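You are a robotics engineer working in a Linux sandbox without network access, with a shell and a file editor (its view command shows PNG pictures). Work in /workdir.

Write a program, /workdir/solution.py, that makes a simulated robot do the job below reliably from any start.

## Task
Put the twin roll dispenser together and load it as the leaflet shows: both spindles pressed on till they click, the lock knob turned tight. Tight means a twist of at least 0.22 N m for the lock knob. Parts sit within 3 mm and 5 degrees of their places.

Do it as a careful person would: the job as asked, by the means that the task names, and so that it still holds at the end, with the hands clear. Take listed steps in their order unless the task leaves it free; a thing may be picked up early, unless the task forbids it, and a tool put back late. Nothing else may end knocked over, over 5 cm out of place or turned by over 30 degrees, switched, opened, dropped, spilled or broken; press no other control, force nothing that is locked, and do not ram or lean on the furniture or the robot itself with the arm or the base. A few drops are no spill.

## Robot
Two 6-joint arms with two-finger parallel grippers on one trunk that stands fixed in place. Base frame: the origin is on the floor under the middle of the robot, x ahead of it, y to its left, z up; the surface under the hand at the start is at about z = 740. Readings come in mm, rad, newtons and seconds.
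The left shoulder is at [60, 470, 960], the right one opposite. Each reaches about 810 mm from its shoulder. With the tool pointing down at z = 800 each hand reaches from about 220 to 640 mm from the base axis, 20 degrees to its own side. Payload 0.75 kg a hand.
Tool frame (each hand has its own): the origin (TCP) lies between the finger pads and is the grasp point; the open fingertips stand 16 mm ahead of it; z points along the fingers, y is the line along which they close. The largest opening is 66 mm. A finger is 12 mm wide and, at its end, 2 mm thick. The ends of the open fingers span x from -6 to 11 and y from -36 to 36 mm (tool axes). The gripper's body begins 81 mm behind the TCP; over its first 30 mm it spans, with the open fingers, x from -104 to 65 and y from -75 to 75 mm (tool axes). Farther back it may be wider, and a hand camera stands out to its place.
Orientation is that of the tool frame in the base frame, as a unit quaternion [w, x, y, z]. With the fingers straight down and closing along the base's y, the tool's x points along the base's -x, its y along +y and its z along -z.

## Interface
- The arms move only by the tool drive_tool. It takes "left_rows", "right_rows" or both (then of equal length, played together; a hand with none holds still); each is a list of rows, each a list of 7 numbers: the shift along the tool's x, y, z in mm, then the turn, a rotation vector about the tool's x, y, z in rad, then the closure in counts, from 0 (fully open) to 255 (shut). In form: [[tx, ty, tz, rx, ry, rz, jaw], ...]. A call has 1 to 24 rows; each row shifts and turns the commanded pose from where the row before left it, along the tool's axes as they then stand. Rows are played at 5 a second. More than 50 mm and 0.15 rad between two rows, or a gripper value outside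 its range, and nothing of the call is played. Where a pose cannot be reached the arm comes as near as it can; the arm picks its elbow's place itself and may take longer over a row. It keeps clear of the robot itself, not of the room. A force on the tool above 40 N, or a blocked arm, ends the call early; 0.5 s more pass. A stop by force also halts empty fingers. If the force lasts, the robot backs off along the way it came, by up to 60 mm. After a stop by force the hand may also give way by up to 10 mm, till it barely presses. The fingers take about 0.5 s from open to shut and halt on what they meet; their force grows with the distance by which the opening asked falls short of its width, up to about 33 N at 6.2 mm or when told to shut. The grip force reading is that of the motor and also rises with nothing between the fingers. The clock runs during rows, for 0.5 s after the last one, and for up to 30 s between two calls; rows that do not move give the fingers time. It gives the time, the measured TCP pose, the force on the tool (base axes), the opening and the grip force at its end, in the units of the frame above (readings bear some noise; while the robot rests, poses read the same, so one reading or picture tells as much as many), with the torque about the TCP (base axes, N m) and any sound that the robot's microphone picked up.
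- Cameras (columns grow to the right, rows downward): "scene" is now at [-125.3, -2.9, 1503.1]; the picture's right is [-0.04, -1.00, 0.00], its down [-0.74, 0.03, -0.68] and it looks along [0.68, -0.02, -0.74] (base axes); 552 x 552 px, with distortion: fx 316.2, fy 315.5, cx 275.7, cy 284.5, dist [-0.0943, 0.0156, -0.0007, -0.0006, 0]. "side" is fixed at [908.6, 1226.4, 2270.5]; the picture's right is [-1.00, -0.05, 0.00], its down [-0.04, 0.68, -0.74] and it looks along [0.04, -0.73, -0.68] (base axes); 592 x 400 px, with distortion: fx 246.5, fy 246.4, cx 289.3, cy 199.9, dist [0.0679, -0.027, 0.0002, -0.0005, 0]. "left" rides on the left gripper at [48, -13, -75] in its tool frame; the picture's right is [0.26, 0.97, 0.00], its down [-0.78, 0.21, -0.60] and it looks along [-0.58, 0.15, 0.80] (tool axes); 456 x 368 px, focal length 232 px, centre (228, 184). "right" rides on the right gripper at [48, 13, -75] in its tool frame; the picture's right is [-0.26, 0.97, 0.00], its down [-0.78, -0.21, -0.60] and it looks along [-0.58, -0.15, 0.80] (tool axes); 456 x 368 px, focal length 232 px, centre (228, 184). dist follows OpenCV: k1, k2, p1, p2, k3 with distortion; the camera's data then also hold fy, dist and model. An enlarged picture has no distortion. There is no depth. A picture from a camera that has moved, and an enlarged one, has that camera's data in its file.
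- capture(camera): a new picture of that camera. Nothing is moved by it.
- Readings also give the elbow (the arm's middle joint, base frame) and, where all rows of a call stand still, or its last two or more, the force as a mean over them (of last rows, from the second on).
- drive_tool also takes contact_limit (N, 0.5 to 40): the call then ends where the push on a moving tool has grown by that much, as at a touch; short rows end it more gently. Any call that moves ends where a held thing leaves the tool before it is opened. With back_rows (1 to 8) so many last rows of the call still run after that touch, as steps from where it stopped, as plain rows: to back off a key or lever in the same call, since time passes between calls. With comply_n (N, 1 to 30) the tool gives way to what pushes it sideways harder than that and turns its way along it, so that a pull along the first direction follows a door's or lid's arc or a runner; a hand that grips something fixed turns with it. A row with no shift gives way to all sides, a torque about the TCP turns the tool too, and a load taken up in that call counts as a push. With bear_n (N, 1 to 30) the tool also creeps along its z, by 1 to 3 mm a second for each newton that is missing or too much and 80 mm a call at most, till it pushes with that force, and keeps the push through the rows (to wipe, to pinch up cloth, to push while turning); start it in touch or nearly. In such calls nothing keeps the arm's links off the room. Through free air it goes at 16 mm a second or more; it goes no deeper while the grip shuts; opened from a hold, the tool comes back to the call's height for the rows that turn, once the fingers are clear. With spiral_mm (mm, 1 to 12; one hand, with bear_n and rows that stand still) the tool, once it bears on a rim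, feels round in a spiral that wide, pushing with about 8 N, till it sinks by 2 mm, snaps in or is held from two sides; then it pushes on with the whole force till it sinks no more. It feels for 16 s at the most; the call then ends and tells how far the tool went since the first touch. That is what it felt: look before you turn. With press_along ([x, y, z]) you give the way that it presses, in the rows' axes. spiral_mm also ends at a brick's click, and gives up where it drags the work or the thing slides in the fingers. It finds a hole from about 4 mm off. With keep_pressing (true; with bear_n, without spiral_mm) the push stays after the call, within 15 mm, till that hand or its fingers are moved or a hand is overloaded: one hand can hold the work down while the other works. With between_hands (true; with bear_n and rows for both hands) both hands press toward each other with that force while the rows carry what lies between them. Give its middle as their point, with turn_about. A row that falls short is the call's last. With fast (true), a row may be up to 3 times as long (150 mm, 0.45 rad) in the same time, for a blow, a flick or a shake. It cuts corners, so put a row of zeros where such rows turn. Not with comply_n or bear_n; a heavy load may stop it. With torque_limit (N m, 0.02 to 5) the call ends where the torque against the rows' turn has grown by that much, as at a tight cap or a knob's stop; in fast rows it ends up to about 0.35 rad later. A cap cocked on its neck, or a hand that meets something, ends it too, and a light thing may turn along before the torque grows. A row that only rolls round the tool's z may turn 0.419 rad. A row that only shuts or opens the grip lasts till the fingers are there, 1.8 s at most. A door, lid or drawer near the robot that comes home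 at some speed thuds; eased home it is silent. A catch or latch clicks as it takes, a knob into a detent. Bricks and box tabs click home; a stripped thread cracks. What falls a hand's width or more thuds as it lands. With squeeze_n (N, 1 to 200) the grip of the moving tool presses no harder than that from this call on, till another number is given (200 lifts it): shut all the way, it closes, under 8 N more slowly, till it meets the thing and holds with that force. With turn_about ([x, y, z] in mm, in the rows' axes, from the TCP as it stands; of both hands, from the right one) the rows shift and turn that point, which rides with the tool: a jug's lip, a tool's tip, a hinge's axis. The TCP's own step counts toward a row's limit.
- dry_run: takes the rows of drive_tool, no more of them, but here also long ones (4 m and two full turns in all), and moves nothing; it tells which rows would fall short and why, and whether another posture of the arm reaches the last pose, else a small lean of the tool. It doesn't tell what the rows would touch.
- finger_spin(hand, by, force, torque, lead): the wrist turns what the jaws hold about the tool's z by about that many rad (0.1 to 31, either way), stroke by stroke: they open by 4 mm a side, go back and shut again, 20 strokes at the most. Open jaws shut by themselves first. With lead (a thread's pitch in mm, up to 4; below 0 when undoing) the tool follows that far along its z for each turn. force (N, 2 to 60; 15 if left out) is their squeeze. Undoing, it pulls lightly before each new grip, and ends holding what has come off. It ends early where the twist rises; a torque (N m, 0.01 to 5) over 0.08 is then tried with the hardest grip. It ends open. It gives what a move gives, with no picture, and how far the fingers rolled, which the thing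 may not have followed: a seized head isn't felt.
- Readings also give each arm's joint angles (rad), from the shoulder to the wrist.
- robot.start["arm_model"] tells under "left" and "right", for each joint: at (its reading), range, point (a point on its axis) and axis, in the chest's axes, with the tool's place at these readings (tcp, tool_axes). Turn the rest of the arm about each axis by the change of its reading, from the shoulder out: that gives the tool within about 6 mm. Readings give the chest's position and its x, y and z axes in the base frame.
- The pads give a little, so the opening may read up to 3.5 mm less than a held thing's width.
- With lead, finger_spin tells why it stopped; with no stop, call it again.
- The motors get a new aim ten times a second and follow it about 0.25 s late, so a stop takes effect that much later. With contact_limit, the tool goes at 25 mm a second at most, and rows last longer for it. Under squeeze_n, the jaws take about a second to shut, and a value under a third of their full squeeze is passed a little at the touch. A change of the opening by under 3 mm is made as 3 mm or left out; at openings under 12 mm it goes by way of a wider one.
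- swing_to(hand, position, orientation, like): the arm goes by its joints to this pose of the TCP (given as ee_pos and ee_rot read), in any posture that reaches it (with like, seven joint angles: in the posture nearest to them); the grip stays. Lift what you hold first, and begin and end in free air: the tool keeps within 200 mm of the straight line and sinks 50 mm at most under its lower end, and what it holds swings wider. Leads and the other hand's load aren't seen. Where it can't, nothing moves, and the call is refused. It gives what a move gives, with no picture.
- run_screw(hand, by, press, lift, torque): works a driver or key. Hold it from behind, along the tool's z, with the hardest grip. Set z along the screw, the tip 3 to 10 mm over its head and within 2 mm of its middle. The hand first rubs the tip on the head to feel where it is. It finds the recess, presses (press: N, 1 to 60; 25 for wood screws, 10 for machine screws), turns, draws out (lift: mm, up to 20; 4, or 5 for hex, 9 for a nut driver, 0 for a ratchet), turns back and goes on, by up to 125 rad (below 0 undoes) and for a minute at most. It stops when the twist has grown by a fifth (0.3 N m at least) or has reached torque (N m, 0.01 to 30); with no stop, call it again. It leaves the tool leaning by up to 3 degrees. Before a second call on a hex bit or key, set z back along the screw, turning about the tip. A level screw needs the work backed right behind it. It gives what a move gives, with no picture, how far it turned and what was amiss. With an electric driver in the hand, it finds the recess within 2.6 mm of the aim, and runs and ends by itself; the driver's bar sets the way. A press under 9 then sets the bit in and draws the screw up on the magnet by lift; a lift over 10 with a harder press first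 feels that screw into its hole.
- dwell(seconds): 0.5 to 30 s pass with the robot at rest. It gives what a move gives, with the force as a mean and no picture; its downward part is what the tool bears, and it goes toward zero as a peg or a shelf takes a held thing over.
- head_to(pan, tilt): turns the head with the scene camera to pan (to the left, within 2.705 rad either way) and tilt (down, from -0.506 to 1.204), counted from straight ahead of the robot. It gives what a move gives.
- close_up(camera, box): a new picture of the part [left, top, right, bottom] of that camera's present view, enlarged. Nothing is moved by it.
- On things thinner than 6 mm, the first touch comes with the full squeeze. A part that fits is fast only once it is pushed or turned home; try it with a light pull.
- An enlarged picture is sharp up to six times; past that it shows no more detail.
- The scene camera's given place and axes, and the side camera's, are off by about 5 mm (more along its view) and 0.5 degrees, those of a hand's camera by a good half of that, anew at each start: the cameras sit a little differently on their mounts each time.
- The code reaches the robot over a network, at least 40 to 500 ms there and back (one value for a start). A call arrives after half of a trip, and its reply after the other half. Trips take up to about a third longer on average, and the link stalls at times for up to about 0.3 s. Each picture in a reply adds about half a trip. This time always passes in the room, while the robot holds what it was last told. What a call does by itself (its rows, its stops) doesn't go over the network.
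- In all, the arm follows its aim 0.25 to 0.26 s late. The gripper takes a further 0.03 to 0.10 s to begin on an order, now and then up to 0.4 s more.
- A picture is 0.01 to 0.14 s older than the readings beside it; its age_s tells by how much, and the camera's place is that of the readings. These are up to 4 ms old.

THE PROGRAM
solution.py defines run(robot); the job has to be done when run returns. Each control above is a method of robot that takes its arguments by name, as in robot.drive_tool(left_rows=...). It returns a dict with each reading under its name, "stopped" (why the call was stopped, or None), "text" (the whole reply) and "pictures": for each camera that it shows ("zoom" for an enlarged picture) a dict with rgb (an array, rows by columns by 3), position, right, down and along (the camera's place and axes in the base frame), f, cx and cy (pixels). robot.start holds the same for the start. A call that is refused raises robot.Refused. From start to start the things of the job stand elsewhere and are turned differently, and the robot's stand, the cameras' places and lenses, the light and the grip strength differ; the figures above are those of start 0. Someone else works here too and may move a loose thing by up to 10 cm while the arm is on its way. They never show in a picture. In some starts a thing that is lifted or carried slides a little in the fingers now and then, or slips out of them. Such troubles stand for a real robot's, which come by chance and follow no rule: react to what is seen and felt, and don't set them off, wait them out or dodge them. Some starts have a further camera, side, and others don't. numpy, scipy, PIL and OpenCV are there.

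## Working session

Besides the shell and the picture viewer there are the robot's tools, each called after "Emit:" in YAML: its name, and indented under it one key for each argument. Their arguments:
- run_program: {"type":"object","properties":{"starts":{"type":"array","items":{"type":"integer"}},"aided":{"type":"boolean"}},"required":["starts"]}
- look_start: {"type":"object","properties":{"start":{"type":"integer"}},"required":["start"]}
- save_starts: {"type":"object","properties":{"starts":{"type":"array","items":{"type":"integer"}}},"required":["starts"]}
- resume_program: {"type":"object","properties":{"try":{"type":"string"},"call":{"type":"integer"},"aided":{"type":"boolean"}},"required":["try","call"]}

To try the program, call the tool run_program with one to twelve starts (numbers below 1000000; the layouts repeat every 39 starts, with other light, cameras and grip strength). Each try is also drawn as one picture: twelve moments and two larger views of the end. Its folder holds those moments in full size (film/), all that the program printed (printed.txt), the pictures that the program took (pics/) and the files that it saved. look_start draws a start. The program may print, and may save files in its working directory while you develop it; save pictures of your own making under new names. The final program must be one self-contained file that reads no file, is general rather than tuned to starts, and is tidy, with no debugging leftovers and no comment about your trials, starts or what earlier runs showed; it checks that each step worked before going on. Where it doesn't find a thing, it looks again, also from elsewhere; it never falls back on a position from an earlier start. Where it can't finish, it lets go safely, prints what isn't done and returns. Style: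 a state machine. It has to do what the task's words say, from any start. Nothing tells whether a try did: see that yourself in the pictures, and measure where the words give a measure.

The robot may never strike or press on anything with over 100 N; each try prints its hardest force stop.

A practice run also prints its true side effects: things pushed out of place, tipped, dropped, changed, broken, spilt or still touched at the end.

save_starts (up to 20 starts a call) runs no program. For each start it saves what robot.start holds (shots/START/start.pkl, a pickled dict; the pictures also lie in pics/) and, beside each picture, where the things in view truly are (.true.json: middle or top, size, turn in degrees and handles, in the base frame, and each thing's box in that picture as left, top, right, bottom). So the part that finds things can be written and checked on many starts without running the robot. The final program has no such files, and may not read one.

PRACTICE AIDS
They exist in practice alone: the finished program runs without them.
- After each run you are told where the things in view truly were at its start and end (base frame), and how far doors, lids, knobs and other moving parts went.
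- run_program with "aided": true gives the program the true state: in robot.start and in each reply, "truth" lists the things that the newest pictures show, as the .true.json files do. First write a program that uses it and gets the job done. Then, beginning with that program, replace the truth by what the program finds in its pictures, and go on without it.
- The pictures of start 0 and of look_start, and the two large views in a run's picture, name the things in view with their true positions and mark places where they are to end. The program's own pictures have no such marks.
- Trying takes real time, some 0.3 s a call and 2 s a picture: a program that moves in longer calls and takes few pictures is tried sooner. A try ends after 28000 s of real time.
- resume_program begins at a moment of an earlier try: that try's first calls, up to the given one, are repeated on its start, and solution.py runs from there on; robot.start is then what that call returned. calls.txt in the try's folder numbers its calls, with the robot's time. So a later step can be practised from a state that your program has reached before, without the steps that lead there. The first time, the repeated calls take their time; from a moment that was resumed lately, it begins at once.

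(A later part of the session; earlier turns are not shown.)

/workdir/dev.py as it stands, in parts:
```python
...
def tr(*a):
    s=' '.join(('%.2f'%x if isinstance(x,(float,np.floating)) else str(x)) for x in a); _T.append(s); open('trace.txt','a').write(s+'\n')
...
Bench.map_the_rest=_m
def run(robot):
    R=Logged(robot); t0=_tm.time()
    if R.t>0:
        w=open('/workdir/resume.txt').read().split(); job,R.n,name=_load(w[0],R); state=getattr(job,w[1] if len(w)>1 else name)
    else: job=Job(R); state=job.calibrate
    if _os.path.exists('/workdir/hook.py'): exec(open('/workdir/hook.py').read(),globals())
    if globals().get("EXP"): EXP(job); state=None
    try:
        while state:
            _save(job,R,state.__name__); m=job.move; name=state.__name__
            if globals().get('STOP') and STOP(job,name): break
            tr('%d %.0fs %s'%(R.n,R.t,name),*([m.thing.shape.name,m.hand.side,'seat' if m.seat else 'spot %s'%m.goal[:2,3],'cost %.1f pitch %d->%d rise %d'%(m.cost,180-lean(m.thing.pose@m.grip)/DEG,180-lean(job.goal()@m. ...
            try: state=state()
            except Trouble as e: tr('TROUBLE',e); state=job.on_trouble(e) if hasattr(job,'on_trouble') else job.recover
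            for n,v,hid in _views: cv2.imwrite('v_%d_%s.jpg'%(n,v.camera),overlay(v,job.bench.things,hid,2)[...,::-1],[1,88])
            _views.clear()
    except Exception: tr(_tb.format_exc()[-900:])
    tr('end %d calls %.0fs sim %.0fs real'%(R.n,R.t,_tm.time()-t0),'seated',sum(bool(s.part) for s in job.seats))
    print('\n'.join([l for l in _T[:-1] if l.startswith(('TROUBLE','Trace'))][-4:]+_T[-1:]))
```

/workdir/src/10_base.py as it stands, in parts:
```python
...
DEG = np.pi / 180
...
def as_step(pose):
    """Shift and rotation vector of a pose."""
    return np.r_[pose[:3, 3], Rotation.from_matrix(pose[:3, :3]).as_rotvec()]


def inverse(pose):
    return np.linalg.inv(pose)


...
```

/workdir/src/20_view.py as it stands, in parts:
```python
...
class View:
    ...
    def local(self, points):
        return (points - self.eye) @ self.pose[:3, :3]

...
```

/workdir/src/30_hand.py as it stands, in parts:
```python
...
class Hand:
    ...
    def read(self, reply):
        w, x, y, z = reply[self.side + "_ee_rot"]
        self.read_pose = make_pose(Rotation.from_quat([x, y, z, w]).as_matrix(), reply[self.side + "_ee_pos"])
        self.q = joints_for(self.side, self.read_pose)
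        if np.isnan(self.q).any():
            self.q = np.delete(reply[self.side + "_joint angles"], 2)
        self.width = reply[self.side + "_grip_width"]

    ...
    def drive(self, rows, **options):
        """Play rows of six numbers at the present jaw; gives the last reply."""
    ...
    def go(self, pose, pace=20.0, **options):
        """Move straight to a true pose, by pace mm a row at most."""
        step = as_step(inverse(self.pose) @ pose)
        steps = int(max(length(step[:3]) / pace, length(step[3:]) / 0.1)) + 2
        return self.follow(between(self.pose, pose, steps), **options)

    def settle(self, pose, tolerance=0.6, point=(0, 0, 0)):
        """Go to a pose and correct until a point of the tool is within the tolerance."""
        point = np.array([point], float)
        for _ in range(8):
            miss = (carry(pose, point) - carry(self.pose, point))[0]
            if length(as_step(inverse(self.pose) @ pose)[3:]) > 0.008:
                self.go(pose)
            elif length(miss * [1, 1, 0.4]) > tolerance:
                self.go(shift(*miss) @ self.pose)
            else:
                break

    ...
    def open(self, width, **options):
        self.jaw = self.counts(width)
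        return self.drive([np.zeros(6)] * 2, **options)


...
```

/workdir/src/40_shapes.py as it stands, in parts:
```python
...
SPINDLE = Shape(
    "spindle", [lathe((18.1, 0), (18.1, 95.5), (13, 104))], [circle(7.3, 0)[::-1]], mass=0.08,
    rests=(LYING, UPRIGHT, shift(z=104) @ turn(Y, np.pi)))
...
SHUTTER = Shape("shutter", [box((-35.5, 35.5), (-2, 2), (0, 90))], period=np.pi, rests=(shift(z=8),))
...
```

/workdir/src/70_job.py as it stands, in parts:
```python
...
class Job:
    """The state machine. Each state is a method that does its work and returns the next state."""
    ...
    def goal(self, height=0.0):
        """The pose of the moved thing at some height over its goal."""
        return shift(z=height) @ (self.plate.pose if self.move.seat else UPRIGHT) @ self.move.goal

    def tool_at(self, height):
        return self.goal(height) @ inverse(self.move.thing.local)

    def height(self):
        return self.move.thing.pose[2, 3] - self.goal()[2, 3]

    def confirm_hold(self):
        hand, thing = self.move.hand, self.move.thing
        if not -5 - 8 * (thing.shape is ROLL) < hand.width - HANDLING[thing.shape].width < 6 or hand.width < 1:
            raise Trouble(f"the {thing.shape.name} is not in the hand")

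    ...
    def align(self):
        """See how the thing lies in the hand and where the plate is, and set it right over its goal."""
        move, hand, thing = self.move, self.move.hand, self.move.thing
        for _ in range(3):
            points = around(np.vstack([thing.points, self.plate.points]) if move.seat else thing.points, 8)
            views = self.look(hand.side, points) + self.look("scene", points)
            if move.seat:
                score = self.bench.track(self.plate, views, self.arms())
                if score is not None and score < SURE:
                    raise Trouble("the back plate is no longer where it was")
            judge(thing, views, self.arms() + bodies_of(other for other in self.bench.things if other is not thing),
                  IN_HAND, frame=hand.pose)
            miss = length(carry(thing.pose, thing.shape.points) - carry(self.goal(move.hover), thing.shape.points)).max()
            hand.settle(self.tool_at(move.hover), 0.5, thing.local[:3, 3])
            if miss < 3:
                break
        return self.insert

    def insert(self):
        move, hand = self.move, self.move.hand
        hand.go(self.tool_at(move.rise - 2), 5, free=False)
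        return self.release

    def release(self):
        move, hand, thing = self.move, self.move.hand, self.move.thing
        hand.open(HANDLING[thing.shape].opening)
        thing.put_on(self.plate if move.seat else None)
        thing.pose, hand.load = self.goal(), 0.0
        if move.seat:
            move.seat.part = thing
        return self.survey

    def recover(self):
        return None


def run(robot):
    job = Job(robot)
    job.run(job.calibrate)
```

```bash
cd /workdir && cat src/50_bench.py src/60_plan.py
```

```text
# -------------------------------------------------------------------- bench

IN_BLOCK = [(inverse(SHUTTER.rests[0]), BLOCK.solids[0])]
IN_SLOT = np.array([6, 2, 0, 0.05, 0.005, 0.03])
PARTS = (COVER, ROLL, ROLL, SHUTTER, PLATE, SPINDLE, SPINDLE, RING, RING, KNOB)
CELL = 3.0


def disc(radius):
    return cv2.getStructuringElement(cv2.MORPH_ELLIPSE, (2 * int(radius) + 1,) * 2)


class Relief:
    """Heights over the bench, widened by a margin."""

    SHAPE = tuple(int(size / CELL) for size in BenchMap.SHAPE)

    def __init__(self, ground, bodies, margin):
        heights = ground
        for pose, solid in bodies:
            points = carry(pose, solid.points)
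            layer = np.zeros_like(heights)
            hull = cv2.convexHull(np.int32(16 * self.cells(points)[:, ::-1]))
            heights = np.maximum(heights, cv2.fillConvexPoly(layer, hull, float(points[:, 2].max()), shift=4))
        self.heights, self.margin = cv2.dilate(heights, disc(margin / CELL)), margin

    @staticmethod
    def cells(points):
        return (points[..., :2] - BenchMap.ORIGIN) / CELL

    @classmethod
    def places(cls):
        return np.moveaxis(np.indices(cls.SHAPE), 0, -1) * CELL + BenchMap.ORIGIN

    @classmethod
    def lookup(cls, grid, points):
        cells = np.clip(np.rint(cls.cells(points)).astype(int), 0, np.subtract(cls.SHAPE, 1))
        return grid[cells[..., 0], cells[..., 1]]

    def depth(self, poses, points):
        """For each pose, how deep the deepest of the points that it carries lies under the relief."""
        depths = [np.zeros(0)]
        for first in range(0, len(poses), 200):
            carried = carry(poses[first:first + 200], points)
            depths.append((self.lookup(self.heights, carried) - carried[..., 2]).max(-1))
        return np.concatenate(depths)


# The robot's own platform, with the gap that the robot keeps to it.
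PLATFORM = Relief(np.where(Relief.places()[..., 0] < 190, 850, 0).astype(np.float32), [], 0)


class Bench:
    """What stands where: the parts, the block, and the heights of all else."""

    def __init__(self):
        self.things = []
        self.ground = np.full(Relief.SHAPE, TABLE, np.float32)
        self.top = np.zeros(Relief.SHAPE, bool)
        self.bare = np.zeros(Relief.SHAPE, bool)

    def all(self, shape):
        return [thing for thing in self.things if thing.shape is shape]

    def one(self, shape):
        return next(iter(self.all(shape)), None)

    def loose(self, shape):
        return [thing for thing in self.all(shape) if not isinstance(thing.carrier, Thing)]

    def others(self, thing):
        """Everything but a thing and what rides on it."""
        return [other for other in self.things if thing not in (other, other.carrier)]

    def relief(self, margin, without=None):
        standing = [thing for thing in (self.others(without) if without else self.things)
                    if not isinstance(thing.carrier, Hand)]
        return Relief(np.maximum(self.ground, 840 * (Relief.places()[..., 0] < 176).astype(np.float32)), bodies_of(standing), margin)

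    def missing(self):
        shapes = list(PARTS)
        for thing in self.things:
            if thing.shape in shapes:
                shapes.remove(thing.shape)
        return shapes

    def outline_top(self, view):
        """Find the bench's near and side edges in the map."""
        places = np.dstack([Relief.places(), np.full(Relief.SHAPE, TABLE)])
        wood, x, y = sample(view, view.colours["wood"], places) > 0.3, places[..., 0], places[..., 1]
        near = x[wood[:, abs(y[0]) < 450].mean(1) > 0.45].min()
        across = y[:, wood[abs(x[:, 0] - near - 200) < 200].mean(0) > 0.35]
        self.top = (x >= near + 6) & (y >= across.min() + 6) & (y <= across.max() - 6)

    def region(self, view):
        """Pixels of a view in which parts may show."""
        rays = view.rays(np.moveaxis(np.indices(view.size[::-1]), 0, -1)[..., ::-1])
        spots = hit_level(view.eye, rays, TABLE + 15)
        return Relief.lookup(self.top, spots) & (rays[..., 2] < -0.3) & (spots[..., 0] < 830)

    def map_the_rest(self, view, hiding):
        """Note where bare wood shows in the map, and how high anything unknown may be."""
        wood = sum(view.colours[key] for key in ("wood", "shade", BLOCK)) > 0.4
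        known = cv2.dilate(silhouette(view, hiding + bodies_of(self.things)), disc(6)) > 0
        strange = cv2.morphologyEx(np.uint8(~wood & ~known & view.rgb.any(2)), cv2.MORPH_OPEN, disc(7))
        maybe = cv2.morphologyEx(np.uint8(strange | known), cv2.MORPH_CLOSE, disc(12))
        places = np.dstack([Relief.places(), np.full(Relief.SHAPE, TABLE)])
        standing = (sample(view, strange, places) > 0) & self.top
        self.bare = ~standing & self.top & (self.bare | (sample(view, np.uint8(known), places) == 0))
        for thing in self.things:
            if not isinstance(thing.carrier, Hand):
                self.bare |= Relief(np.zeros_like(self.ground), thing.bodies, 9).heights > 0
        hidden = (sample(view, np.uint8(known), places) > 0) & (self.ground > TABLE) & ~self.bare
        ground = np.full(Relief.SHAPE, TABLE, np.float32)
        for height in range(20, 320, 20):
            ground[standing] = TABLE + height
            standing &= sample(view, maybe, places + [0, 0, height]) > 0
        self.ground = np.where(hidden, self.ground, ground)

    def track(self, thing, views, hiding):
        """Refit a standing thing; gives how sure it is to be there, or None if it is hidden."""
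        before = thing.pose
        hiding = hiding + bodies_of(other for other in self.things if other is not thing)
        if thing.shape is SHUTTER:
            block = self.one(BLOCK)
            fit(block, views, hiding=[body for body in hiding if body[1] is not BLOCK.solids[0]] + thing.bodies,
                spread=ON_BENCH / 4, reaches=(5, 3, 2))
            score = judge(thing, views, hiding, IN_SLOT, frame=before)
        else:
            score = judge(thing, views, hiding)
        if score is None or score < SURE:
            thing.pose = before
        return score

    def search(self, view, hiding):
        """Look in a view for the parts that are missing."""
        region = self.region(view)
        for shape in self.missing():
            thing = find(view, shape, self.things, hiding, region, IN_BLOCK if shape is SHUTTER else ())
            if thing and shape is SHUTTER:
                self.things = self.others(self.one(BLOCK)) if self.one(BLOCK) else self.things
                self.things.append(Thing(BLOCK, thing.pose @ IN_BLOCK[0][0]))
                thing.companions = []
            if thing:
                self.things.append(thing)


# ----------------------------------------------------------------- planning

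@dataclass
class Handling:
    """How a kind of part is held.

    One of the spots (in the part's frame) is brought to one of the contacts (in the
    tool frame) with the fingers leaning by one of the pitches (degrees). They come
    and go with the opening, and hold the width with the squeeze (N).
    """
    spots: list
    contacts: list
    pitches: range
    width: float
    opening: float
    squeeze: float = 200.0


HANDLING = {
    PLATE: Handling([(0, 0, 131)], [(4, 0, 7)], range(-30, 46, 15), 8, 36),
    SPINDLE: Handling([(0, 0, z) for z in (20, 70, 84)], [(4, 0, 4)], range(-45, 56, 10), 36, 62),
    RING: Handling([(0, 0, 8)], [(4, 0, 9.5)], range(-30, 41, 10), 56, 66),
    ROLL: Handling([(0, 0, 90)], [(4, -36, 5), (4, 36, 5)], range(-30, 31, 15), 32, 46, 18),
    SHUTTER: Handling([(x, 0, 80) for x in (-28, 28)], [(4, 0, 8)], range(-40, 41, 10), 4, 12),
    COVER: Handling([(0, 0, 123)], [(4, 0, 10)], range(-30, 41, 10), 42, 60),
    KNOB: Handling([(0, 0, 15)], [(0, 0, 7)], range(-40, 41, 20), 33, 46),
}
PICK_HOVER = 50.0
FARTHEST = 690.0
PARKED = np.array([-0.78, -0.39, 1.9, 0.0, 1.63, 0.0])


@dataclass(eq=False)
class Seat:
    """A part's place in the plate's frame.

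    A hand serves it well up to reach from its shoulder. The part starts to go in
    at mouth above it, and may be let go from drop above it.
    """
    shape: Shape
    pose: np.ndarray
    reach: float
    mouth: float
    drop: float = 0.0
    part: Thing = None

    def goals(self):
        """The poses in the plate's frame in which a part fills this seat."""
        period = self.shape.period if self.shape in (SHUTTER, COVER) else 15 * DEG
        return self.pose @ turn(Z, np.arange(0, 2 * np.pi - 0.01, period))


def leaflet():
    """The seats in the order in which they are filled."""
    pegs = (-PEG_X, PEG_X)
    return [*(Seat(SPINDLE, shift(x, 0, FLOOR), 640, 16) for x in pegs),
            *(Seat(RING, shift(x, 0, FLOOR), 630, 104, 30) for x in pegs),
            *(Seat(ROLL, shift(x, 0, FLOOR + 10), 610, 94, 26) for x in pegs),
            Seat(SHUTTER, shift(*SLOT), 520, 13.6),
            Seat(COVER, shift(z=FLOOR), 600, POST_TOP - FLOOR),
            Seat(KNOB, shift(z=FLOOR + 131), 500, 8)]


@dataclass(eq=False)
class Move:
    """A hand takes a thing by a grip (the tool's pose in the thing's frame) to a goal.

    With a seat the goal is in the plate's frame; without one it is a spot on the bench.
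    The hand lets go from rise above the goal.
    """
    cost: float
    hand: Hand
    thing: Thing
    grip: np.ndarray
    goal: np.ndarray
    rise: float
    seat: Seat = None

    @property
    def hover(self):
        return self.seat.mouth + 7 if self.seat else 12.0


@functools.cache
def hand_points(width):
    return skin(gripper_bodies(width), 11)


def distance_from(side, poses):
    return length(poses[..., :2, 3] - shoulder(side)[:2])


def grips_for(thing):
    """Tool poses in a thing's frame by which it can be taken as it stands."""
    way, pose = HANDLING[thing.shape], thing.pose
    if lies(pose):
        skews = np.add.outer((0, 180), (-28, -14, 0, 14, 28)).reshape(-1, 1) * DEG
        facings = turn(Z, np.arctan2(pose[1, 2], pose[0, 2]) + skews) @ turn(X, np.array([-15, 0, 15]) * DEG)
    else:
        facings = turn(Z, heading(pose) + np.arange(0, 360, {SHUTTER: 180, KNOB: 60}.get(thing.shape, 15)) * DEG)
    attitudes = (facings.reshape(-1, 1, 4, 4) @ pointing(0, np.array(way.pitches) * DEG)).reshape(-1, 4, 4)
    tools = np.concatenate([shift(*spot) @ attitudes @ shift(*-np.array(contact))
                            for spot in carry(pose, np.array(way.spots)) for contact in way.contacts])
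    tips = carry(tools, np.array([[x, side * (way.opening / 2 + 2), 16] for x in (-2, 10) for side in (-1, 1)]))
    back = np.maximum(TABLE + 1.5 - tips[..., 2].min(1), 0) / -tools[:, 2, 2]
    grips = (inverse(pose) @ tools @ shift(z=-back))[way.contacts[0][2] + back < 13.5]
    if thing.shape is SPINDLE:
        points = carry(grips, hand_points(way.opening))
        beside = (points[..., 2] > -3) & (points[..., 2] < SPINDLE.high[2] + 3)
        grips = grips[~(beside & (length(points[..., :2]) < SPINDLE.high[0] + 2.5)).any(1)]
    return grips


def grip_costs(shape, grips, seated):
    """What speaks against some grips, for a part that goes to its seat or that is only put down."""
    if shape is SPINDLE:
        skew, off_middle = abs(grips[:, 2, 1]), abs(grips[:, 2, 3] - 70)
        return np.where(seated & ((skew > 0.12) | (off_middle > 25)), np.inf, 6 * skew + off_middle / 30)
    if shape is KNOB and seated:
        return np.where(lean(grips) > 170 * DEG, 0, np.inf)
    return 0.5 * grips[:, 0, 1] ** 2 * (shape is COVER)


def platform_depth(hand, tools, points):
    """How deep the robot takes its gripper to be in its platform; it goes by its own readings."""
    return PLATFORM.depth(tool_pose(hand.side, hand.rig.calibration.joints(hand.side, tools)), points)


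def route(hand, start, end, points, reliefs):
    """Tool poses from start to end that keep the points clear of all that stands about, or None.

    The tool rises straight up, crosses by the joints and comes straight down.
    """
    calibration = hand.rig.calibration
    first, last = calibration.joints(hand.side, np.array([start, end]))
    if np.isnan([first, last]).any():
        return None
    rows = int((abs(last - first) / (0.06, 0.1, 0.1, 0.12, 0.12, 0.12)).max()) + 3
    share = np.linspace(0, 1, 3 * rows + 1)
    apart = abs(share - share[:, None]) * 3 * rows
    for relief, tuck in itertools.product(reliefs, (0, 0.3, 0.6)):
        bulge = np.outer(np.sin(np.pi * share), (0, -tuck, tuck, 0, 0, 0))
        poses = calibration.tool(hand.side, first + np.outer(share, last - first) + bulge)
        need = np.maximum(relief.depth(poses, points) + 1.3 * relief.margin,
                          platform_depth(hand, poses, hand_points(hand.OPENING)) + 8).clip(0)
        lift = (need - 14 * np.maximum(apart - 1, 0)).max(1)
        lift = np.minimum(np.maximum.accumulate(lift), np.maximum.accumulate(lift[::-1])[::-1])
        up, down = (np.linspace(0, height, int(height / 16) + 2) for height in lift[[0, -1]])
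        path = np.concatenate([shift(z=up) @ start, (shift(z=lift) @ poses)[::3], shift(z=down[::-1]) @ end])
        if within_limits(calibration.joints(hand.side, path), 0.08).all():
            return path
    return None


class Planner:
    """Finds moves for one thing among all the others."""

    def __init__(self, rig, bench, thing):
        self.rig, self.bench, self.thing = rig, bench, thing
        self.tight, self.near, self.wide = (bench.relief(margin, without=thing) for margin in (3, 9, 21))
        self.points = hand_points(HANDLING[thing.shape].opening)
        if thing.carrier:
            self.grips, self.picking = inverse(thing.local)[None], {thing.carrier: np.zeros(1)}
        else:
            grips = grips_for(thing)
            picking = {hand: self.effort(hand, thing.pose @ grips, 0, PICK_HOVER)[0] for hand in rig.hands.values()}
            usable = np.isfinite(list(picking.values())).any(0)
            self.grips = grips[usable]
            self.picking = {hand: cost[usable] for hand, cost in picking.items() if np.isfinite(cost).any()}

    def strain(self, hand, tools, hover):
        joints = self.rig.calibration.joints
        return (strain(joints(hand.side, tools)) + strain(joints(hand.side, shift(z=hover) @ tools))
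                + 0.6 * (np.pi - lean(tools)) ** 2)

    def effort(self, hand, tools, cost, hover, drop=0.0):
        """Some costs plus what it takes to reach tool poses, and how far above each the hand has to stop."""
        cost = cost + np.zeros(tools.shape[:-2])
        cost[np.isfinite(cost)] += self.strain(hand, tools[np.isfinite(cost)], hover)
        tried = np.isfinite(cost) & (cost <= np.sort(cost, axis=None)[:1200][-1])
        rise, crowded = np.full(cost.shape, np.inf), np.zeros(cost.shape)
        rise[tried] = np.maximum(self.tight.depth(tools[tried], self.points) + 1, 0)
        clear = rise <= drop
        clear[clear] = platform_depth(hand, tools[clear], self.points) < 0
        crowded[clear] = self.near.depth(tools[clear], self.points) > rise[clear]
        return np.where(clear, cost + rise / 25 + crowded, np.inf), rise

    def moves(self, goals, goal_costs, seat=None):
        """The best few moves of each hand to one of the goals."""
        frame = self.bench.one(PLATE).pose if seat else UPRIGHT
        hover, drop = (seat.mouth + 10, seat.drop) if seat else (PICK_HOVER, 0)
        for hand, picking in self.picking.items() if len(goals) else ():
            cost = goal_costs[:, None] + picking + grip_costs(self.thing.shape, self.grips, bool(seat))
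            cost, rise = self.effort(hand, frame @ goals[:, None] @ self.grips, cost, hover, drop)
            for i in np.argsort(cost.min(1))[:12]:
                for j in np.argsort(cost[i])[:2]:
                    if np.isfinite(cost[i, j]):
                        yield Move(cost[i, j], hand, self.thing, self.grips[j], goals[i], rise[i, j], seat)

    def to_seats(self, seats):
        return [move for seat in seats for move in self.moves(seat.goals(), np.zeros(len(seat.goals())), seat)]

    def free_spots(self, yaws, room):
        """Poses in which the thing would rest on bare wood with some room around it."""
        rest = self.thing.shape.rests[0]
        x, y = np.mgrid[240:640:15, -660:661:15].reshape(2, -1, 1)
        spots = (shift(x, y, TABLE) @ turn(Z, yaws)).reshape(-1, 4, 4)
        free = cv2.erode(np.uint8(self.bench.bare), disc(6 / CELL)) > 0
        free &= self.bench.relief(room, without=self.thing).heights <= TABLE
        rim = cv2.convexHull(np.float32(carry(rest, self.thing.shape.points)[:, :2]))[:, 0]
        rim = along_loop(np.pad(rim, ((0, 0), (0, 1))), 20)[0]
        for scale in (0, 0.33, 0.67, 1):
            centred = rim.mean(0) + scale * (rim - rim.mean(0))
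            spots = spots[Relief.lookup(free, carry(spots, centred)).all(1)]
        return spots @ rest

    def to_stopover(self, seats):
        """Moves that put the thing down where a hand can take it on to one of the seats."""
        shape = self.thing.shape
        if shape is SHUTTER or not self.picking:
            return []
        grips = grips_for(Thing(shape, shift(z=TABLE) @ shape.rests[0]))
        goals = self.bench.one(PLATE).pose @ np.concatenate([seat.goals() for seat in seats])
        fitting = {hand: self.effort(hand, goals[:, None] @ grips, grip_costs(shape, grips, True),
                                     seats[0].mouth + 10, seats[0].drop)[0].min(0) for hand in self.rig.hands.values()}
        fitting = {hand: cost for hand, cost in fitting.items() if np.isfinite(cost).any()}
        spots = self.free_spots(np.arange(0, 360, 30) * DEG, 15)
        for hands in (self.picking, fitting):
            spots = spots[sum((distance_from(hand.side, spots) < FARTHEST for hand in hands), np.zeros(len(spots))) > 0]
        spots = np.random.default_rng(0).permutation(spots)[:400]
        onward = np.full(len(spots), np.inf)
        for hand, cost in fitting.items():
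            tools = spots[:, None] @ grips[np.isfinite(cost)]
            onward = np.minimum(onward, (cost[np.isfinite(cost)] + self.strain(hand, tools, PICK_HOVER)).min(1))
        return list(self.moves(spots, onward + self.crowding(spots, 36) + 3))

    def aside(self, parts):
        """Moves that put the thing down well away from some parts."""
        if self.thing.shape is SHUTTER:
            return []
        spots = np.random.default_rng(0).permutation(self.free_spots(np.arange(0, 360, 30) * DEG, 21))[:400]
        nearest = np.min([length(spots[:, :3, 3] - thing.middle) for thing in (*parts, self.bench.one(PLATE))], 0)
        return list(self.moves(spots, np.maximum(400 - nearest, 0) / 50 + self.crowding(spots, 45)))

    def crowding(self, spots, room):
        return self.bench.relief(room, without=self.thing).depth(spots, self.thing.shape.points[::3]) > 5

    def to_better_reach(self, seats, limit):
        """Moves that bring the plate to where its remoteness is under a limit."""
        plate = self.thing
        spots = self.free_spots(heading(plate.pose) + np.arange(-180, 180, 12) * DEG, 15)
        costs = remoteness(self.bench, seats, spots)
        spots, costs = spots[costs < limit], costs[costs < limit]
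        costs += 2 * abs(wrap(heading(spots) - heading(plate.pose))) + length(spots[:, :3, 3] - plate.pose[:3, 3]) / 400
        costs += 1.5 * self.crowding(spots, 30) + 1.5 * self.crowding(spots, 60)
        best = np.argsort(costs)[:600:2]
        return list(self.moves(spots[best], costs[best]))

    def carrying(self, move, start):
        """The route by which a move carries its thing from a tool pose to above its goal, or None."""
        frame = self.bench.one(PLATE).pose if move.seat else UPRIGHT
        load = [self.thing, *(other for other in self.bench.things if other.carrier is self.thing)]
        points = carry(inverse(self.thing.pose @ move.grip), skin(bodies_of(load), 16))
        return route(move.hand, start, shift(z=move.hover) @ frame @ move.goal @ move.grip,
                     np.vstack([self.points, points]), (self.wide, self.near))

    def works(self, move):
        """Whether the hand gets to the thing, and with it to the goal."""
        pick = self.thing.pose @ move.grip
        parked = self.rig.calibration.tool(move.hand.side, PARKED)
        return self.carrying(move, pick) is not None and (self.thing.carrier or route(
            move.hand, parked, shift(z=PICK_HOVER) @ pick, self.points, (self.wide, self.near)) is not None)


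def remoteness(bench, seats, plate_poses):
    """How hard it would be to fill some seats with the plate at these poses."""
    total = 0
    for seat in seats:
        costs = []
        for side in SIDES:
            far = np.mean([distance_from(side, part.pose) > FARTHEST for part in bench.loose(seat.shape)] or [0])
            beyond = np.maximum(distance_from(side, plate_poses @ seat.pose) - seat.reach, 0)
            costs.append((beyond / 25) ** 2 + far * (30 if seat.shape in (SHUTTER, KNOB) else 5))
        total = total + np.minimum(*costs)
    return total


def first_that_works(options, sequel, tries=8):
    """The cheapest of some (move, planner) pairs that works and after which the sequel finds a way on."""
    for move, planner in sorted(options, key=lambda option: option[0].cost):
        if not planner.works(move):
            continue
        if move.seat:
            return move
        thing = move.thing
        before, thing.carrier, thing.local = (thing.carrier, thing.local), None, move.goal
        goes_on = sequel(thing)
        thing.carrier, thing.local = before
        tries -= 1
        if goes_on or not tries:
            return move if goes_on else None
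    return None


def part_move(rig, bench, seats, parts, stopovers=True):
    """The best move for one of some parts toward one of some seats, or None."""
    planners = [Planner(rig, bench, part) for part in parts]
    options = [(move, planner) for planner in planners for move in planner.to_seats(seats)]
    move = first_that_works(options, None)
    if stopovers and (not move or move.cost > 4.5):
        options += [(move, planner) for planner in planners for move in planner.to_stopover(seats)]
        move = first_that_works(options, lambda part: part_move(rig, bench, seats, [part], False))
    return move


def next_move(rig, bench, empty):
    """The next move toward filling the empty seats in their order, or None."""
    shape, plate = empty[0].shape, bench.one(PLATE)
    parts = bench.loose(shape)

    def seats_for(kind):
        return [seat for seat in empty if seat.shape is kind]

    def fitting(_=None):
        return part_move(rig, bench, seats_for(shape), parts)

    def shifting_plate(limit):
        planner = Planner(rig, bench, plate)
        return first_that_works([(move, planner) for move in planner.to_better_reach(empty, limit)], fitting)

    def clearing():
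        others = [thing for thing in bench.things if thing.shape is not shape and seats_for(thing.shape)]
        for thing in sorted(others, key=lambda thing: min(length(thing.middle - part.middle) for part in parts))[:3]:
            planner = Planner(rig, bench, thing) if not thing.carrier else None
            options = [(move, planner) for move in planner.aside(parts)] if planner else []
            if move := first_that_works(options, fitting, 2):
                return move
        return None

    if held := [part for part in parts if part.carrier]:
        return part_move(rig, bench, seats_for(shape), held)
    worthwhile = min(remoteness(bench, empty, plate.pose) - 5, 8 if shape in (SPINDLE, RING) else np.inf)
    return (worthwhile > 0 and len(empty) > 4 and shifting_plate(worthwhile)
            or fitting() or clearing() or shape is not KNOB and shifting_plate(np.inf) or None)
```

```bash
cd /workdir && python3 - <<'E'
import re
p='src/70_job.py'; s=open(p).read()
old=s[s.index("    def insert(self):"):s.index("    def release(self):")]
new='''    def insert(self):
        """Lower the thing to its goal, feeling for the way in where it catches."""
        move, hand = self.move, self.move.hand
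        if move.seat and not self.sink(move.seat.mouth - 10, 4):
            self.feel_for_hole()
        while self.height() > move.rise + 2 and self.sink(max(self.height() - 30, move.rise - 2), 10):
            pass
        return self.press if move.seat and move.thing.shape is SPINDLE else self.release

    def press(self):
        """Push a spindle down until it clicks."""
        hand = self.move.hand
        for force in range(10, 41, 5):
            hand.load = -force / 9.81
            reply = hand.go(self.tool_at(max(0, self.height() - 4)), 4, free=False)
            if "snap" in reply["text"]:
                break
        hand.load = 0.0
        hand.go(self.tool_at(0), free=False)
        return self.release

'''
s=s.replace(old,new)
s=s.replace('''    def confirm_hold(self):''','''    def sink(self, height, pace):
        """Lower the held thing to a height over its goal; tells whether nothing held it up."""
        self.move.hand.go(self.tool_at(height), pace, free=False)
        return self.height() < height + 4

    def feel_for_hole(self):
        hand = self.move.hand
        hand.drive([np.zeros(6)] * 2, bear_n=6, spiral_mm=5, press_along=(-hand.read_pose[2, :3]).tolist())
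        hand.command = hand.read_pose

    def confirm_hold(self):''')
s=s.replace('''        for _ in range(3):
            points = around''','''        for _ in range(2):
            points = around''').replace("hand.settle(self.tool_at(move.hover), 0.5, thing.local[:3, 3])","hand.settle(self.tool_at(move.hover), 0.9, thing.local[:3, 3])")
open(p,'w').write(s)
p='src/30_hand.py'; s=open(p).read()
s=s.replace("        for _ in range(8):\n            miss","        for _ in range(5):\n            miss")
open(p,'w').write(s)
p='dev.py'; s=open(p).read()
s=s.replace("def run(robot):",'''def st(job,tag):
    m=job.move; h=m.hand; r=inverse(job.goal())@m.thing.pose; L=job.rig.robot.last
    tr('   ',tag,'rel',r[:3,3].round(1),(as_step(r)[3:]/DEG).round(1),'F',L.get(h.side+'_mean force',L[h.side+'_ft_force']),'w',h.width)
_sink=Job.sink
def _s(s,h,*a,**k):
    r=_sink(s,h,*a,**k); st(s,'sink %.0f %s'%(h,r)); return r
Job.sink=_s
def run(robot):''')
s=s.replace("            for n,v,hid in _views:","            if name in('grip','align','insert','press','tighten') and job.move: st(job,name) if name!='grip' else tr('    w',job.move.hand.width)\n            for n,v,hid in _views:")
open(p,'w').write(s)
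E
cat > hook.py <<'E'
def STOP(job,name): return name=='choose' and sum(bool(s.part) for s in job.seats)>=4
E
./rs 11 58 choose; cat sh.py; cat snap.py; cat viz.py
```

```text
/workdir/runs/011_start12/snap_58.pkl choose
import sys,glob; from tools import *
# sh.py RUN scale cols names...
d=glob.glob('/workdir/runs/%03d_*'%int(sys.argv[1]))[0]
ims=[im(sorted(glob.glob(d+'/'+n+'*'))[0]) for n in sys.argv[4:]]
H=int(sys.argv[2]); sheet([cv2.resize(i,(i.shape[1]*H//i.shape[0],H),interpolation=cv2.INTER_AREA) for i in ims],int(sys.argv[3]),'/workdir/tmp/a.png')
import build,sys,os
_cwd=os.getcwd(); os.chdir('/workdir/tmp')
exec(build.src+open('/workdir/dev.py').read()); os.chdir(_cwd)
def snap(run,n):
    import glob
    class R: pass
    return _load(glob.glob('/workdir/runs/%03d_*/snap_%d*.pkl'%(run,n))[0],R())[0]
def overlay(view,things,hiding=(),k=2,crop=None,reach=2):
    I=cv2.resize(view.rgb,None,fx=k,fy=k,interpolation=cv2.INTER_CUBIC); U=[]
    for t in things:
        hid=list(hiding)+[b for o in things if o is not t for b in o.bodies]
        p,n,h=outline(view,t,hid)
        if len(p)<5: continue
        off,cl,_=find_edges(view,t.shape,p,n,h,reach)
        for u,c in zip((view.project(p+n*off[:,None])+.5)*k,cl):
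            if c>.3: I[int(np.clip(u[1],0,len(I)-1)),int(np.clip(u[0],0,I.shape[1]-1))]=(0,255,0)
        u=(view.project(p)+.5)*k; U.append(u)
        for a in u.astype(int): I[a[1],a[0]]=(255,0,0)
    if crop and U:
        U=np.vstack(U); a=np.maximum(U.min(0)-crop,0).astype(int); b=(U.max(0)+crop).astype(int); I=I[a[1]:b[1],a[0]:b[0]]
    return I
def arm_bodies(C,side,q,w):
    T=C.tool(side,q); return [(T@p,s) for p,s in gripper_bodies(w)]
KIND={'back plate':PLATE,'dispenser cover':COVER,'shutter':SHUTTER,'brake ring':RING,'pink toilet roll':ROLL,'lock knob':KNOB,'roll spindle':SPINDLE,'slotted block':BLOCK}
def from_truth(tr):
    out=[]
    for t in tr:
        if t['name'] not in KIND: continue
        s=KIND[t['name']]; rest=s.rests[1] if s is SPINDLE and t['tilt']<45 else s.rests[0]
        out.append(Thing(s,shift(*t['centre'][:2],TABLE)@turn(Z,t['yaw']*DEG)@rest))
    return out
```

Emit:
resume_program:
  try: "011_start12"
  call: 58
  aided: true

```text
start 12: the program ran to its end; ended at 351 s after 163 calls; force stops 0; side effects: none; picture: runs/019_start12/film.png
truly, at the start (base frame, mm): back plate middle [494.0, -78.0, 811.0], turned -89.0 degrees; dispenser cover middle [511.0, -462.0, 805.0], turned -79.0 degrees; shutter middle [364.0, -320.0, 793.0], turned -88.0 degrees; brake ring middle [288.0, 151.0, 745.0], turned -76.0 degrees; pink toilet roll middle [447.0, 161.0, 789.0], turned 165.0 degrees; brake ring middle [338.0, -5.0, 745.0], turned 23.0 degrees; pink toilet roll middle [401.0, 340.0, 789.0], turned 94.0 degrees; lock knob middle [287.0, -318.0, 751.0], turned -95.0 degrees; roll spindle middle [332.0, -136.0, 758.0], turned 168.0 degrees; roll spindle middle [582.0, 329.0, 758.0], turned -162.0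 degrees; slotted block middle [364.0, -320.0, 754.0], turned -88.0 degrees
truly, at the end (base frame, mm): back plate middle [343.0, -47.0, 811.0], turned -90.0 degrees; dispenser cover middle [511.0, -462.0, 805.0], turned -79.0 degrees; shutter middle [364.0, -320.0, 793.0], turned -88.0 degrees; brake ring middle [343.0, 16.0, 749.0], turned -15.0 degrees; pink toilet roll middle [447.0, 161.0, 789.0], turned 165.0 degrees; brake ring middle [343.0, -110.0, 749.0], turned -7.0 degrees; pink toilet roll middle [401.0, 340.0, 789.0], turned 94.0 degrees; lock knob middle [287.0, -318.0, 751.0], turned -95.0 degrees; roll spindle middle [343.0, -110.0, 796.0], turned -107.0 degrees; roll spindle middle [343.0, 16.0, 796.0], turned -180.0 degrees
end 221 calls 351s sim 266s real seated 4
```

```bash
cd /workdir && cat runs/019_start12/trace.txt | cut -c1-200
```

```text
58 69s choose
58 69s approach spindle left seat cost 1.7 pitch 37->54 rise 0
   fit spindle ['l'] 0.68 [-0.65 -0.13  0.  ] [-0.   -0.   -0.05]
61 78s grip
    w 34.60
65 84s transport
67 94s align
   fit back plate ['l', 's'] 0.88 [-0.08  0.12  0.  ] [0.   0.   0.08]
   fit spindle ['l', 's'] 0.65 [ 0.61 -0.89 -1.67] [-1.67 -1.23 -0.02]
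   fit back plate ['l', 's'] 0.90 [-0.12 -0.31  0.  ] [ 0.    0.   -0.06]
   fit spindle ['l', 's'] 0.65 [ 0.17 -0.32  0.59] [-0.32 -0.23  0.  ]
    align rel [ 0.5 -0.1 23.1] [-0.4  0.2 -0. ] F [-3.92, 6.98, 1.48] w 34.60
72 96s insert
    sink 6 True rel [ 0.7 -0.8  6.1] [-0.4 -0.   0.3] F [-2.92, 4.78, 2.57] w 34.60
    sink -2 True rel [ 1.8 -1.6  1.6] [-0.4 -0.4  0.2] F [-4.66, 6.58, 5.73] w 34.60
    insert rel [ 1.8 -1.6  1.6] [-0.4 -0.4  0.2] F [-4.66, 6.58, 5.73] w 34.60
74 100s press
   ! 81  heard: snap
    press rel [ 0.5 -0.3 -0.2] [-0.4 -0.   0.3] F [1.82, -3.04, -3.43] w 34.60
82 112s release
83 113s survey
90 124s choose
90 124s approach spindle right seat cost 1.8 pitch 35->54 rise 0
   fit spindle ['r'] 0.84 [-0.42  0.14  0.  ] [ 0.   -0.    0.04]
93 137s grip
    w 34.60
97 144s transport
99 152s align
   fit back plate ['r', 's'] 0.86 [-0.05  0.08  0.  ] [ 0.    0.   -0.03]
   fit spindle ['r', 's'] 0.75 [-0.09  1.28 -2.06] [ 0.09  0.61 -0.01]
   fit back plate ['r', 's'] 0.86 [ 0.01 -0.05  0.  ] [0. 0. 0.]
   fit spindle ['r', 's'] 0.77 [ 0.04 -0.06  0.43] [ 0.32  0.1  -0.  ]
    align rel [ 0.8  0.3 23.3] [-0.2 -0.2 -0.4] F [6.08, 2.27, -3.8] w 34.60
110 163s insert
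    sink 6 True rel [0.2 0.2 6.3] [-0.5 -0.1 -0.1] F [-2.37, -1.32, 2.02] w 34.60
    sink -2 True rel [0.9 0.1 1.1] [-0.1 -0.7 -0.4] F [-4.91, -2.61, 6.45] w 34.60
    insert rel [0.9 0.1 1.1] [-0.1 -0.7 -0.4] F [-4.91, -2.61, 6.45] w 34.60
112 167s press
   ! 116  heard: snap
    press rel [ 0.8 -0.2 -0.2] [-0.  -0.3 -0.2] F [1.44, 1.14, -3.78] w 34.60
117 174s release
118 176s survey
125 185s choose
125 185s approach brake ring right seat cost 0.4 pitch 10->10 rise 9
   fit brake ring ['r'] 0.85 [-0.13 -0.56  0.  ] [ 0.  0. -0.]
128 197s grip
    w 55.00
134 206s transport
135 212s align
   fit back plate ['r', 's'] 0.91 [-0.29 -0.07  0.  ] [0.   0.   0.05]
   fit brake ring ['r', 's'] 0.83 [ 0.04  0.44 -0.55] [ 0.31 -0.09  0.  ]
   fit back plate ['r', 's'] 0.91 [-0.03 -0.    0.  ] [0.   0.   0.02]
   fit brake ring ['r', 's'] 0.85 [-0.22  0.08  0.43] [-0.22  0.38  0.  ]
    align rel [  0.3  -0.6 110.1] [ 0.  -0.   0.1] F [-4.24, -3.05, -0.37] w 55.00
147 224s insert
    sink 94 True rel [ 1.1  0.6 95.4] [ 0.2 -0.1 -0.1] F [1.08, 1.8, 2.96] w 55.00
    sink 65 True rel [ 1.   0.8 66.8] [ 0.2 -0.2 -0.1] F [1.32, 0.69, 1.85] w 55.00
    sink 37 True rel [ 0.2  0.1 37.1] [ 0.1  0.1 -0.3] F [1.2, 1.14, 1.94] w 55.00
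    sink 7 False rel [ 1.4  1.2 11.5] [ 0.5 -0.4  0.1] F [-0.39, -0.21, 6.02] w 55.00
    insert rel [ 1.4  1.2 11.5] [ 0.5 -0.4  0.1] F [-0.39, -0.21, 6.02] w 55.00
151 233s release
152 234s survey
159 244s choose
159 244s approach back plate right spot [345. -45.] cost 4.2 pitch 15->15 rise 0
   fit back plate ['r'] 0.96 [0.05 0.04 0.  ] [0.   0.   0.21]
162 255s grip
    w 7.00
170 268s transport
171 271s align
   fit back plate ['r', 's'] 0.88 [-1.42 -0.13 -0.07] [-0.04 -0.05 -0.23]
   fit back plate ['r', 's'] 0.89 [0.25 0.27 0.34] [-0.21 -0.09 -0.01]
    align rel [ 0.1 -0.2 12.4] [-0.  -0.1  0.1] F [4.4, 6.97, -5.06] w 7.00
182 283s insert
    sink -2 True rel [-2.5 -0.1  0.5] [ 0.2  0.3 -0.3] F [0.93, 0.45, 3.62] w 7.00
    insert rel [-2.5 -0.1  0.5] [ 0.2  0.3 -0.3] F [0.93, 0.45, 3.62] w 7.00
183 284s release
184 286s survey
191 296s choose
191 296s approach brake ring left seat cost 0.4 pitch 0->0 rise 9
   fit brake ring ['l'] 0.90 [ 0.07 -0.15  0.  ] [0. 0. 0.]
194 308s grip
    w 54.40
200 317s transport
201 322s align
   fit back plate ['l', 's'] 0.85 [-0.15  0.02  0.  ] [ 0.    0.   -0.02]
   fit brake ring ['l', 's'] 0.84 [-0.19  0.54  0.57] [0.03 0.4  0.  ]
   fit back plate ['l', 's'] 0.84 [ 0.06 -0.01  0.  ] [0.   0.   0.01]
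   fit brake ring ['l', 's'] 0.83 [ 0.01 -0.08 -0.31] [ 0.1   0.03 -0.  ]
    align rel [  0.2   0.6 111.4] [ 0.3 -0.1  0.1] F [-4.42, 7.88, -1.01] w 54.40
209 329s insert
    sink 94 True rel [-0.8 -0.8 95.6] [-0.2  0.1  0.1] F [1.04, -1.07, 1.82] w 54.40
    sink 66 True rel [-0.9 -0.9 67.1] [-0.2  0.1  0.1] F [0.71, -1.46, 1.9] w 54.40
    sink 37 True rel [-1.5 -1.4 39.2] [-0.2  0.1  0.1] F [0.46, -1.15, 2.01] w 54.40
    sink 9 False rel [-1.3 -1.7 14.7] [-0.4  0.   0.1] F [-0.98, 1.99, 8.83] w 54.40
    insert rel [-1.3 -1.7 14.7] [-0.4  0.   0.1] F [-0.98, 1.99, 8.83] w 54.40
213 338s release
214 339s survey
end 221 calls 351s sim 266s real seated 4
```

```bash
cd /workdir && cat > hook.py <<'E'
def STOP(job,name): return name=='insert' and job.move.thing.shape is SHUTTER
E
./rs 19 221 choose
```

```text
/workdir/runs/019_start12/snap_221_choose.pkl choose
```

Emit:
resume_program:
  try: "019_start12"
  call: 221
  aided: true

```text
start 12: the program ran to its end; ended at 425 s after 41 calls; force stops 0; side effects: dp roll1 is still touched; picture: runs/020_start12/film.png
truly, at the start (base frame, mm): back plate middle [494.0, -78.0, 811.0], turned -89.0 degrees; dispenser cover middle [511.0, -462.0, 805.0], turned -79.0 degrees; shutter middle [364.0, -320.0, 793.0], turned -88.0 degrees; brake ring middle [288.0, 151.0, 745.0], turned -76.0 degrees; pink toilet roll middle [447.0, 161.0, 789.0], turned 165.0 degrees; brake ring middle [338.0, -5.0, 745.0], turned 23.0 degrees; pink toilet roll middle [401.0, 340.0, 789.0], turned 94.0 degrees; lock knob middle [287.0, -318.0, 751.0], turned -95.0 degrees; roll spindle middle [332.0, -136.0, 758.0], turned 168.0 degrees; roll spindle middle [582.0, 329.0, 758.0], turned -162.0 degrees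; slotted block middle [364.0, -320.0, 754.0], turned -88.0 degrees
truly, at the end (base frame, mm): back plate middle [342.0, -47.0, 811.0], turned -90.0 degrees; dispenser cover middle [511.0, -462.0, 805.0], turned -79.0 degrees; shutter middle [364.0, -320.0, 793.0], turned -88.0 degrees; pink toilet roll middle [344.0, 16.0, 803.0], turned 123.0 degrees; brake ring middle [343.0, -110.0, 749.0], turned -7.0 degrees; pink toilet roll middle [333.0, -116.0, 902.0], turned -167.0 degrees; lock knob middle [287.0, -318.0, 751.0], turned -95.0 degrees; roll spindle middle [342.0, -110.0, 796.0], turned -106.0 degrees; roll spindle middle [341.0, 16.0, 796.0], turned -179.0 degrees; slotted block middle [364.0, -320.0, 754.0], turned -88.0 degrees
TROUBLE the left arm does not reach
end 262 calls 425s sim 53s real seated 5
```

```bash
cd /workdir && cat runs/020_start12/trace.txt | cut -c1-200
```

```text
221 351s choose
221 351s approach roll left seat cost 0.6 pitch 0->0 rise 16
   fit roll ['l'] 0.94 [-0.59 -0.04  0.  ] [ 0.  0. -0.]
224 360s grip
    w 27.50
228 367s transport
229 372s align
   fit back plate ['l', 's'] 0.83 [-0.13  0.07  0.  ] [ 0.    0.   -0.03]
   fit roll ['l', 's'] 0.60 [ 1.21 -0.51  0.69] [-0.67 -0.58 -0.  ]
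    align rel [ -0.3   0.7 101.2] [0.2 0.2 0.2] F [-1.23, 3.14, -0.19] w 26.20
233 375s insert
    sink 84 True rel [ 0.4  0.6 82.9] [ 0.  -0.2  0.5] F [3.4, -5.61, 5.29] w 26.60
    sink 53 False rel [ 1.7 -7.2 62.4] [-0.6 -1.1 -0.4] F [-0.64, -1.4, 10.47] w 28.50
    insert rel [ 1.7 -7.2 62.4] [-0.6 -1.1 -0.4] F [-0.64, -1.4, 10.47] w 28.50
235 379s release
236 381s survey
243 391s choose
243 391s approach roll left seat cost 1.1 pitch 29->29 rise 17
   fit roll ['l'] 0.80 [-0.16 -1.44  0.  ] [ 0.  0. -0.]
246 400s grip
    w 31.70
252 409s transport
254 418s align
   fit back plate ['l', 's'] 0.77 [0.01 0.09 0.  ] [0.   0.   0.05]
   fit roll ['l', 's'] 0.46 [ 0.75 -9.24  2.88] [-12.83  -0.42  -0.36]
   fit back plate ['l', 's'] 0.67 [ 2.34 -0.16  0.  ] [0.   0.   0.08]
   fit roll ['l', 's'] 0.59 [-0.8  -5.59 -0.94] [-9.02  0.54 -0.23]
TROUBLE the left arm does not reach
    align rel [-12.4   7.1 100. ] [ 2.9  8.7 -0.3] F [2.04, -3.9, -1.69] w 25.90
262 425s recover
end 262 calls 425s sim 53s real seated 5
```

```bash
cd /workdir && ls runs/020_start12 | tr '\n' ' ' && tail -42 runs/020_start12/calls.log | cut -c1-170 && python3 sh.py 20 400 3 v_230 v_231 v_255 v_256 v_260 v_261
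```

```text
calls.log calls.txt film film.png map.jpg pics printed.txt snap_221_approach.pkl snap_221_choose.pkl snap_224_grip.pkl snap_228_transport.pkl snap_229_align.pkl snap_233_insert.pkl snap_235_release.pkl snap_236_survey.pkl snap_243_approach.pkl snap_243_choose.pkl snap_246_grip.pkl snap_252_transport.pkl snap_254_align.pkl snap_262_recover.pkl solution.py trace.txt v_224_left.jpg v_230_left.jpg v_231_scene.jpg v_246_left.jpg v_255_left.jpg v_256_scene.jpg v_261_left.jpg v_262_scene.jpg 222 357.4 drive_tool left {} p[478.2, 309.8, 955.8] F[-4.7, 1.9, -1.0] w46.4 g0.2  
223 360.3 drive_tool left {} p[426.9, 133.3, 884.3] F[-2.6, 1.9, 0.2] w46.4 g0.0  
225 362.1 drive_tool left {} p[426.2, 134.4, 875.4] F[0.0, -0.5, 2.3] w46.4 g0.0  
226 364.1 drive_tool left {} p[425.7, 134.9, 839.9] F[1.0, -1.2, 2.5] w46.4 g0.1  
227 365.5 drive_tool left {} p[424.7, 133.4, 834.4] F[0.7, -0.5, 2.2] w46.4 g0.0  
228 367.1 drive_tool left {'squeeze_n': 18} p[424.4, 133.6, 833.0] F[1.7, -0.2, 6.0] w27.5 g16.4  
229 371.8 drive_tool left {} p[308.8, 3.8, 946.8] F[0.7, -2.6, 1.2] w26.2 g14.2  
232 373.8 drive_tool left {} p[309.7, 5.9, 948.3] F[-5.0, 8.8, -3.2] w26.2 g14.3  
233 375.2 drive_tool left {} p[309.0, 5.5, 947.9] F[-1.5, 2.7, 0.0] w26.2 g13.9  
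234 377.6 drive_tool left {} p[309.3, 5.3, 929.5] F[3.1, -6.3, 5.9] w26.6 g14.5  
235 379.4 drive_tool left {} p[305.4, 0.0, 908.8] F[-1.1, -0.7, 9.8] w28.5 g19.2  
236 380.7 drive_tool left {} p[308.6, 4.5, 899.8] F[0.1, -1.0, 1.4] w46.4 g0.0  
237 386.2 drive_tool left {} p[423.9, 495.1, 1046.6] F[7.1, 0.0, 1.1] w46.4 g0.1  
238 390.2 drive_tool left {} p[230.4, 638.3, 1074.5] F[2.8, 2.4, 2.2] w46.4 g0.0  
239 391.1 swing_to left {} p[230.4, 638.2, 1076.3] F[-2.8, -2.7, -4.2] w46.4 g0.1  
244 398.7 drive_tool left {} p[415.3, 376.0, 881.6] F[-6.5, 1.3, 0.3] w46.4 g0.0  
245 399.9 drive_tool left {} p[415.5, 376.0, 881.7] F[-6.5, 0.8, 0.0] w46.4 g0.0  
247 401.7 drive_tool left {} p[417.7, 374.9, 873.2] F[-5.4, 2.6, 0.6] w46.4 g0.0  
248 403.7 drive_tool left {} p[417.2, 373.4, 838.2] F[1.6, -0.3, 2.4] w46.4 g0.0  
249 405.1 drive_tool left {} p[416.7, 373.2, 834.5] F[1.1, 0.8, 5.5] w46.4 g0.0  
250 406.5 drive_tool left {} p[416.4, 373.7, 833.3] F[-1.8, 0.6, 6.1] w46.4 g0.2  
251 408.0 drive_tool left {} p[416.0, 374.2, 833.4] F[-4.4, 1.1, 2.1] w46.7 g0.1  
252 409.4 drive_tool left {'squeeze_n': 18} p[417.0, 372.2, 834.0] F[-5.9, 0.1, 3.8] w31.7 g12.2  
253 414.9 drive_tool left {} p[377.9, -11.8, 991.6] F[-5.4, 8.6, -1.8] w27.5 g14.1  
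254 417.9 drive_tool left {} p[299.8, -106.1, 947.7] F[1.8, -5.4, 5.8] w26.6 g18.5  
257 420.4 drive_tool left {} p[307.1, -99.5, 943.0] F[-6.0, 12.5, -3.6] w25.9 g15.9  
258 421.9 drive_tool left {} p[306.0, -100.7, 942.8] F[-2.4, 6.7, 0.4] w26.2 g17.5  
259 423.3 drive_tool left {} p[305.2, -105.6, 954.4] F[4.6, -10.3, 0.7] w25.9 g16.2  
260 424.8 drive_tool left {} p[304.4, -103.9, 944.4] F[-0.2, -0.7, -2.8] w25.9 g16.9  Traceback (most recent call last):
  File "/workdir/sh.py", line 4, in <module>
    ims=[im(sorted(glob.glob(d+'/'+n+'*'))[0]) for n in sys.argv[4:]]
            ~~~~~~~~~~~~~~~~~~~~~~~~~~~~~~^^^
IndexError: list index out of range
```

```bash
cd /workdir && python3 sh.py 20 400 3 v_230 v_231 v_246 v_255 v_256 v_262
```

```text
(no output)
```

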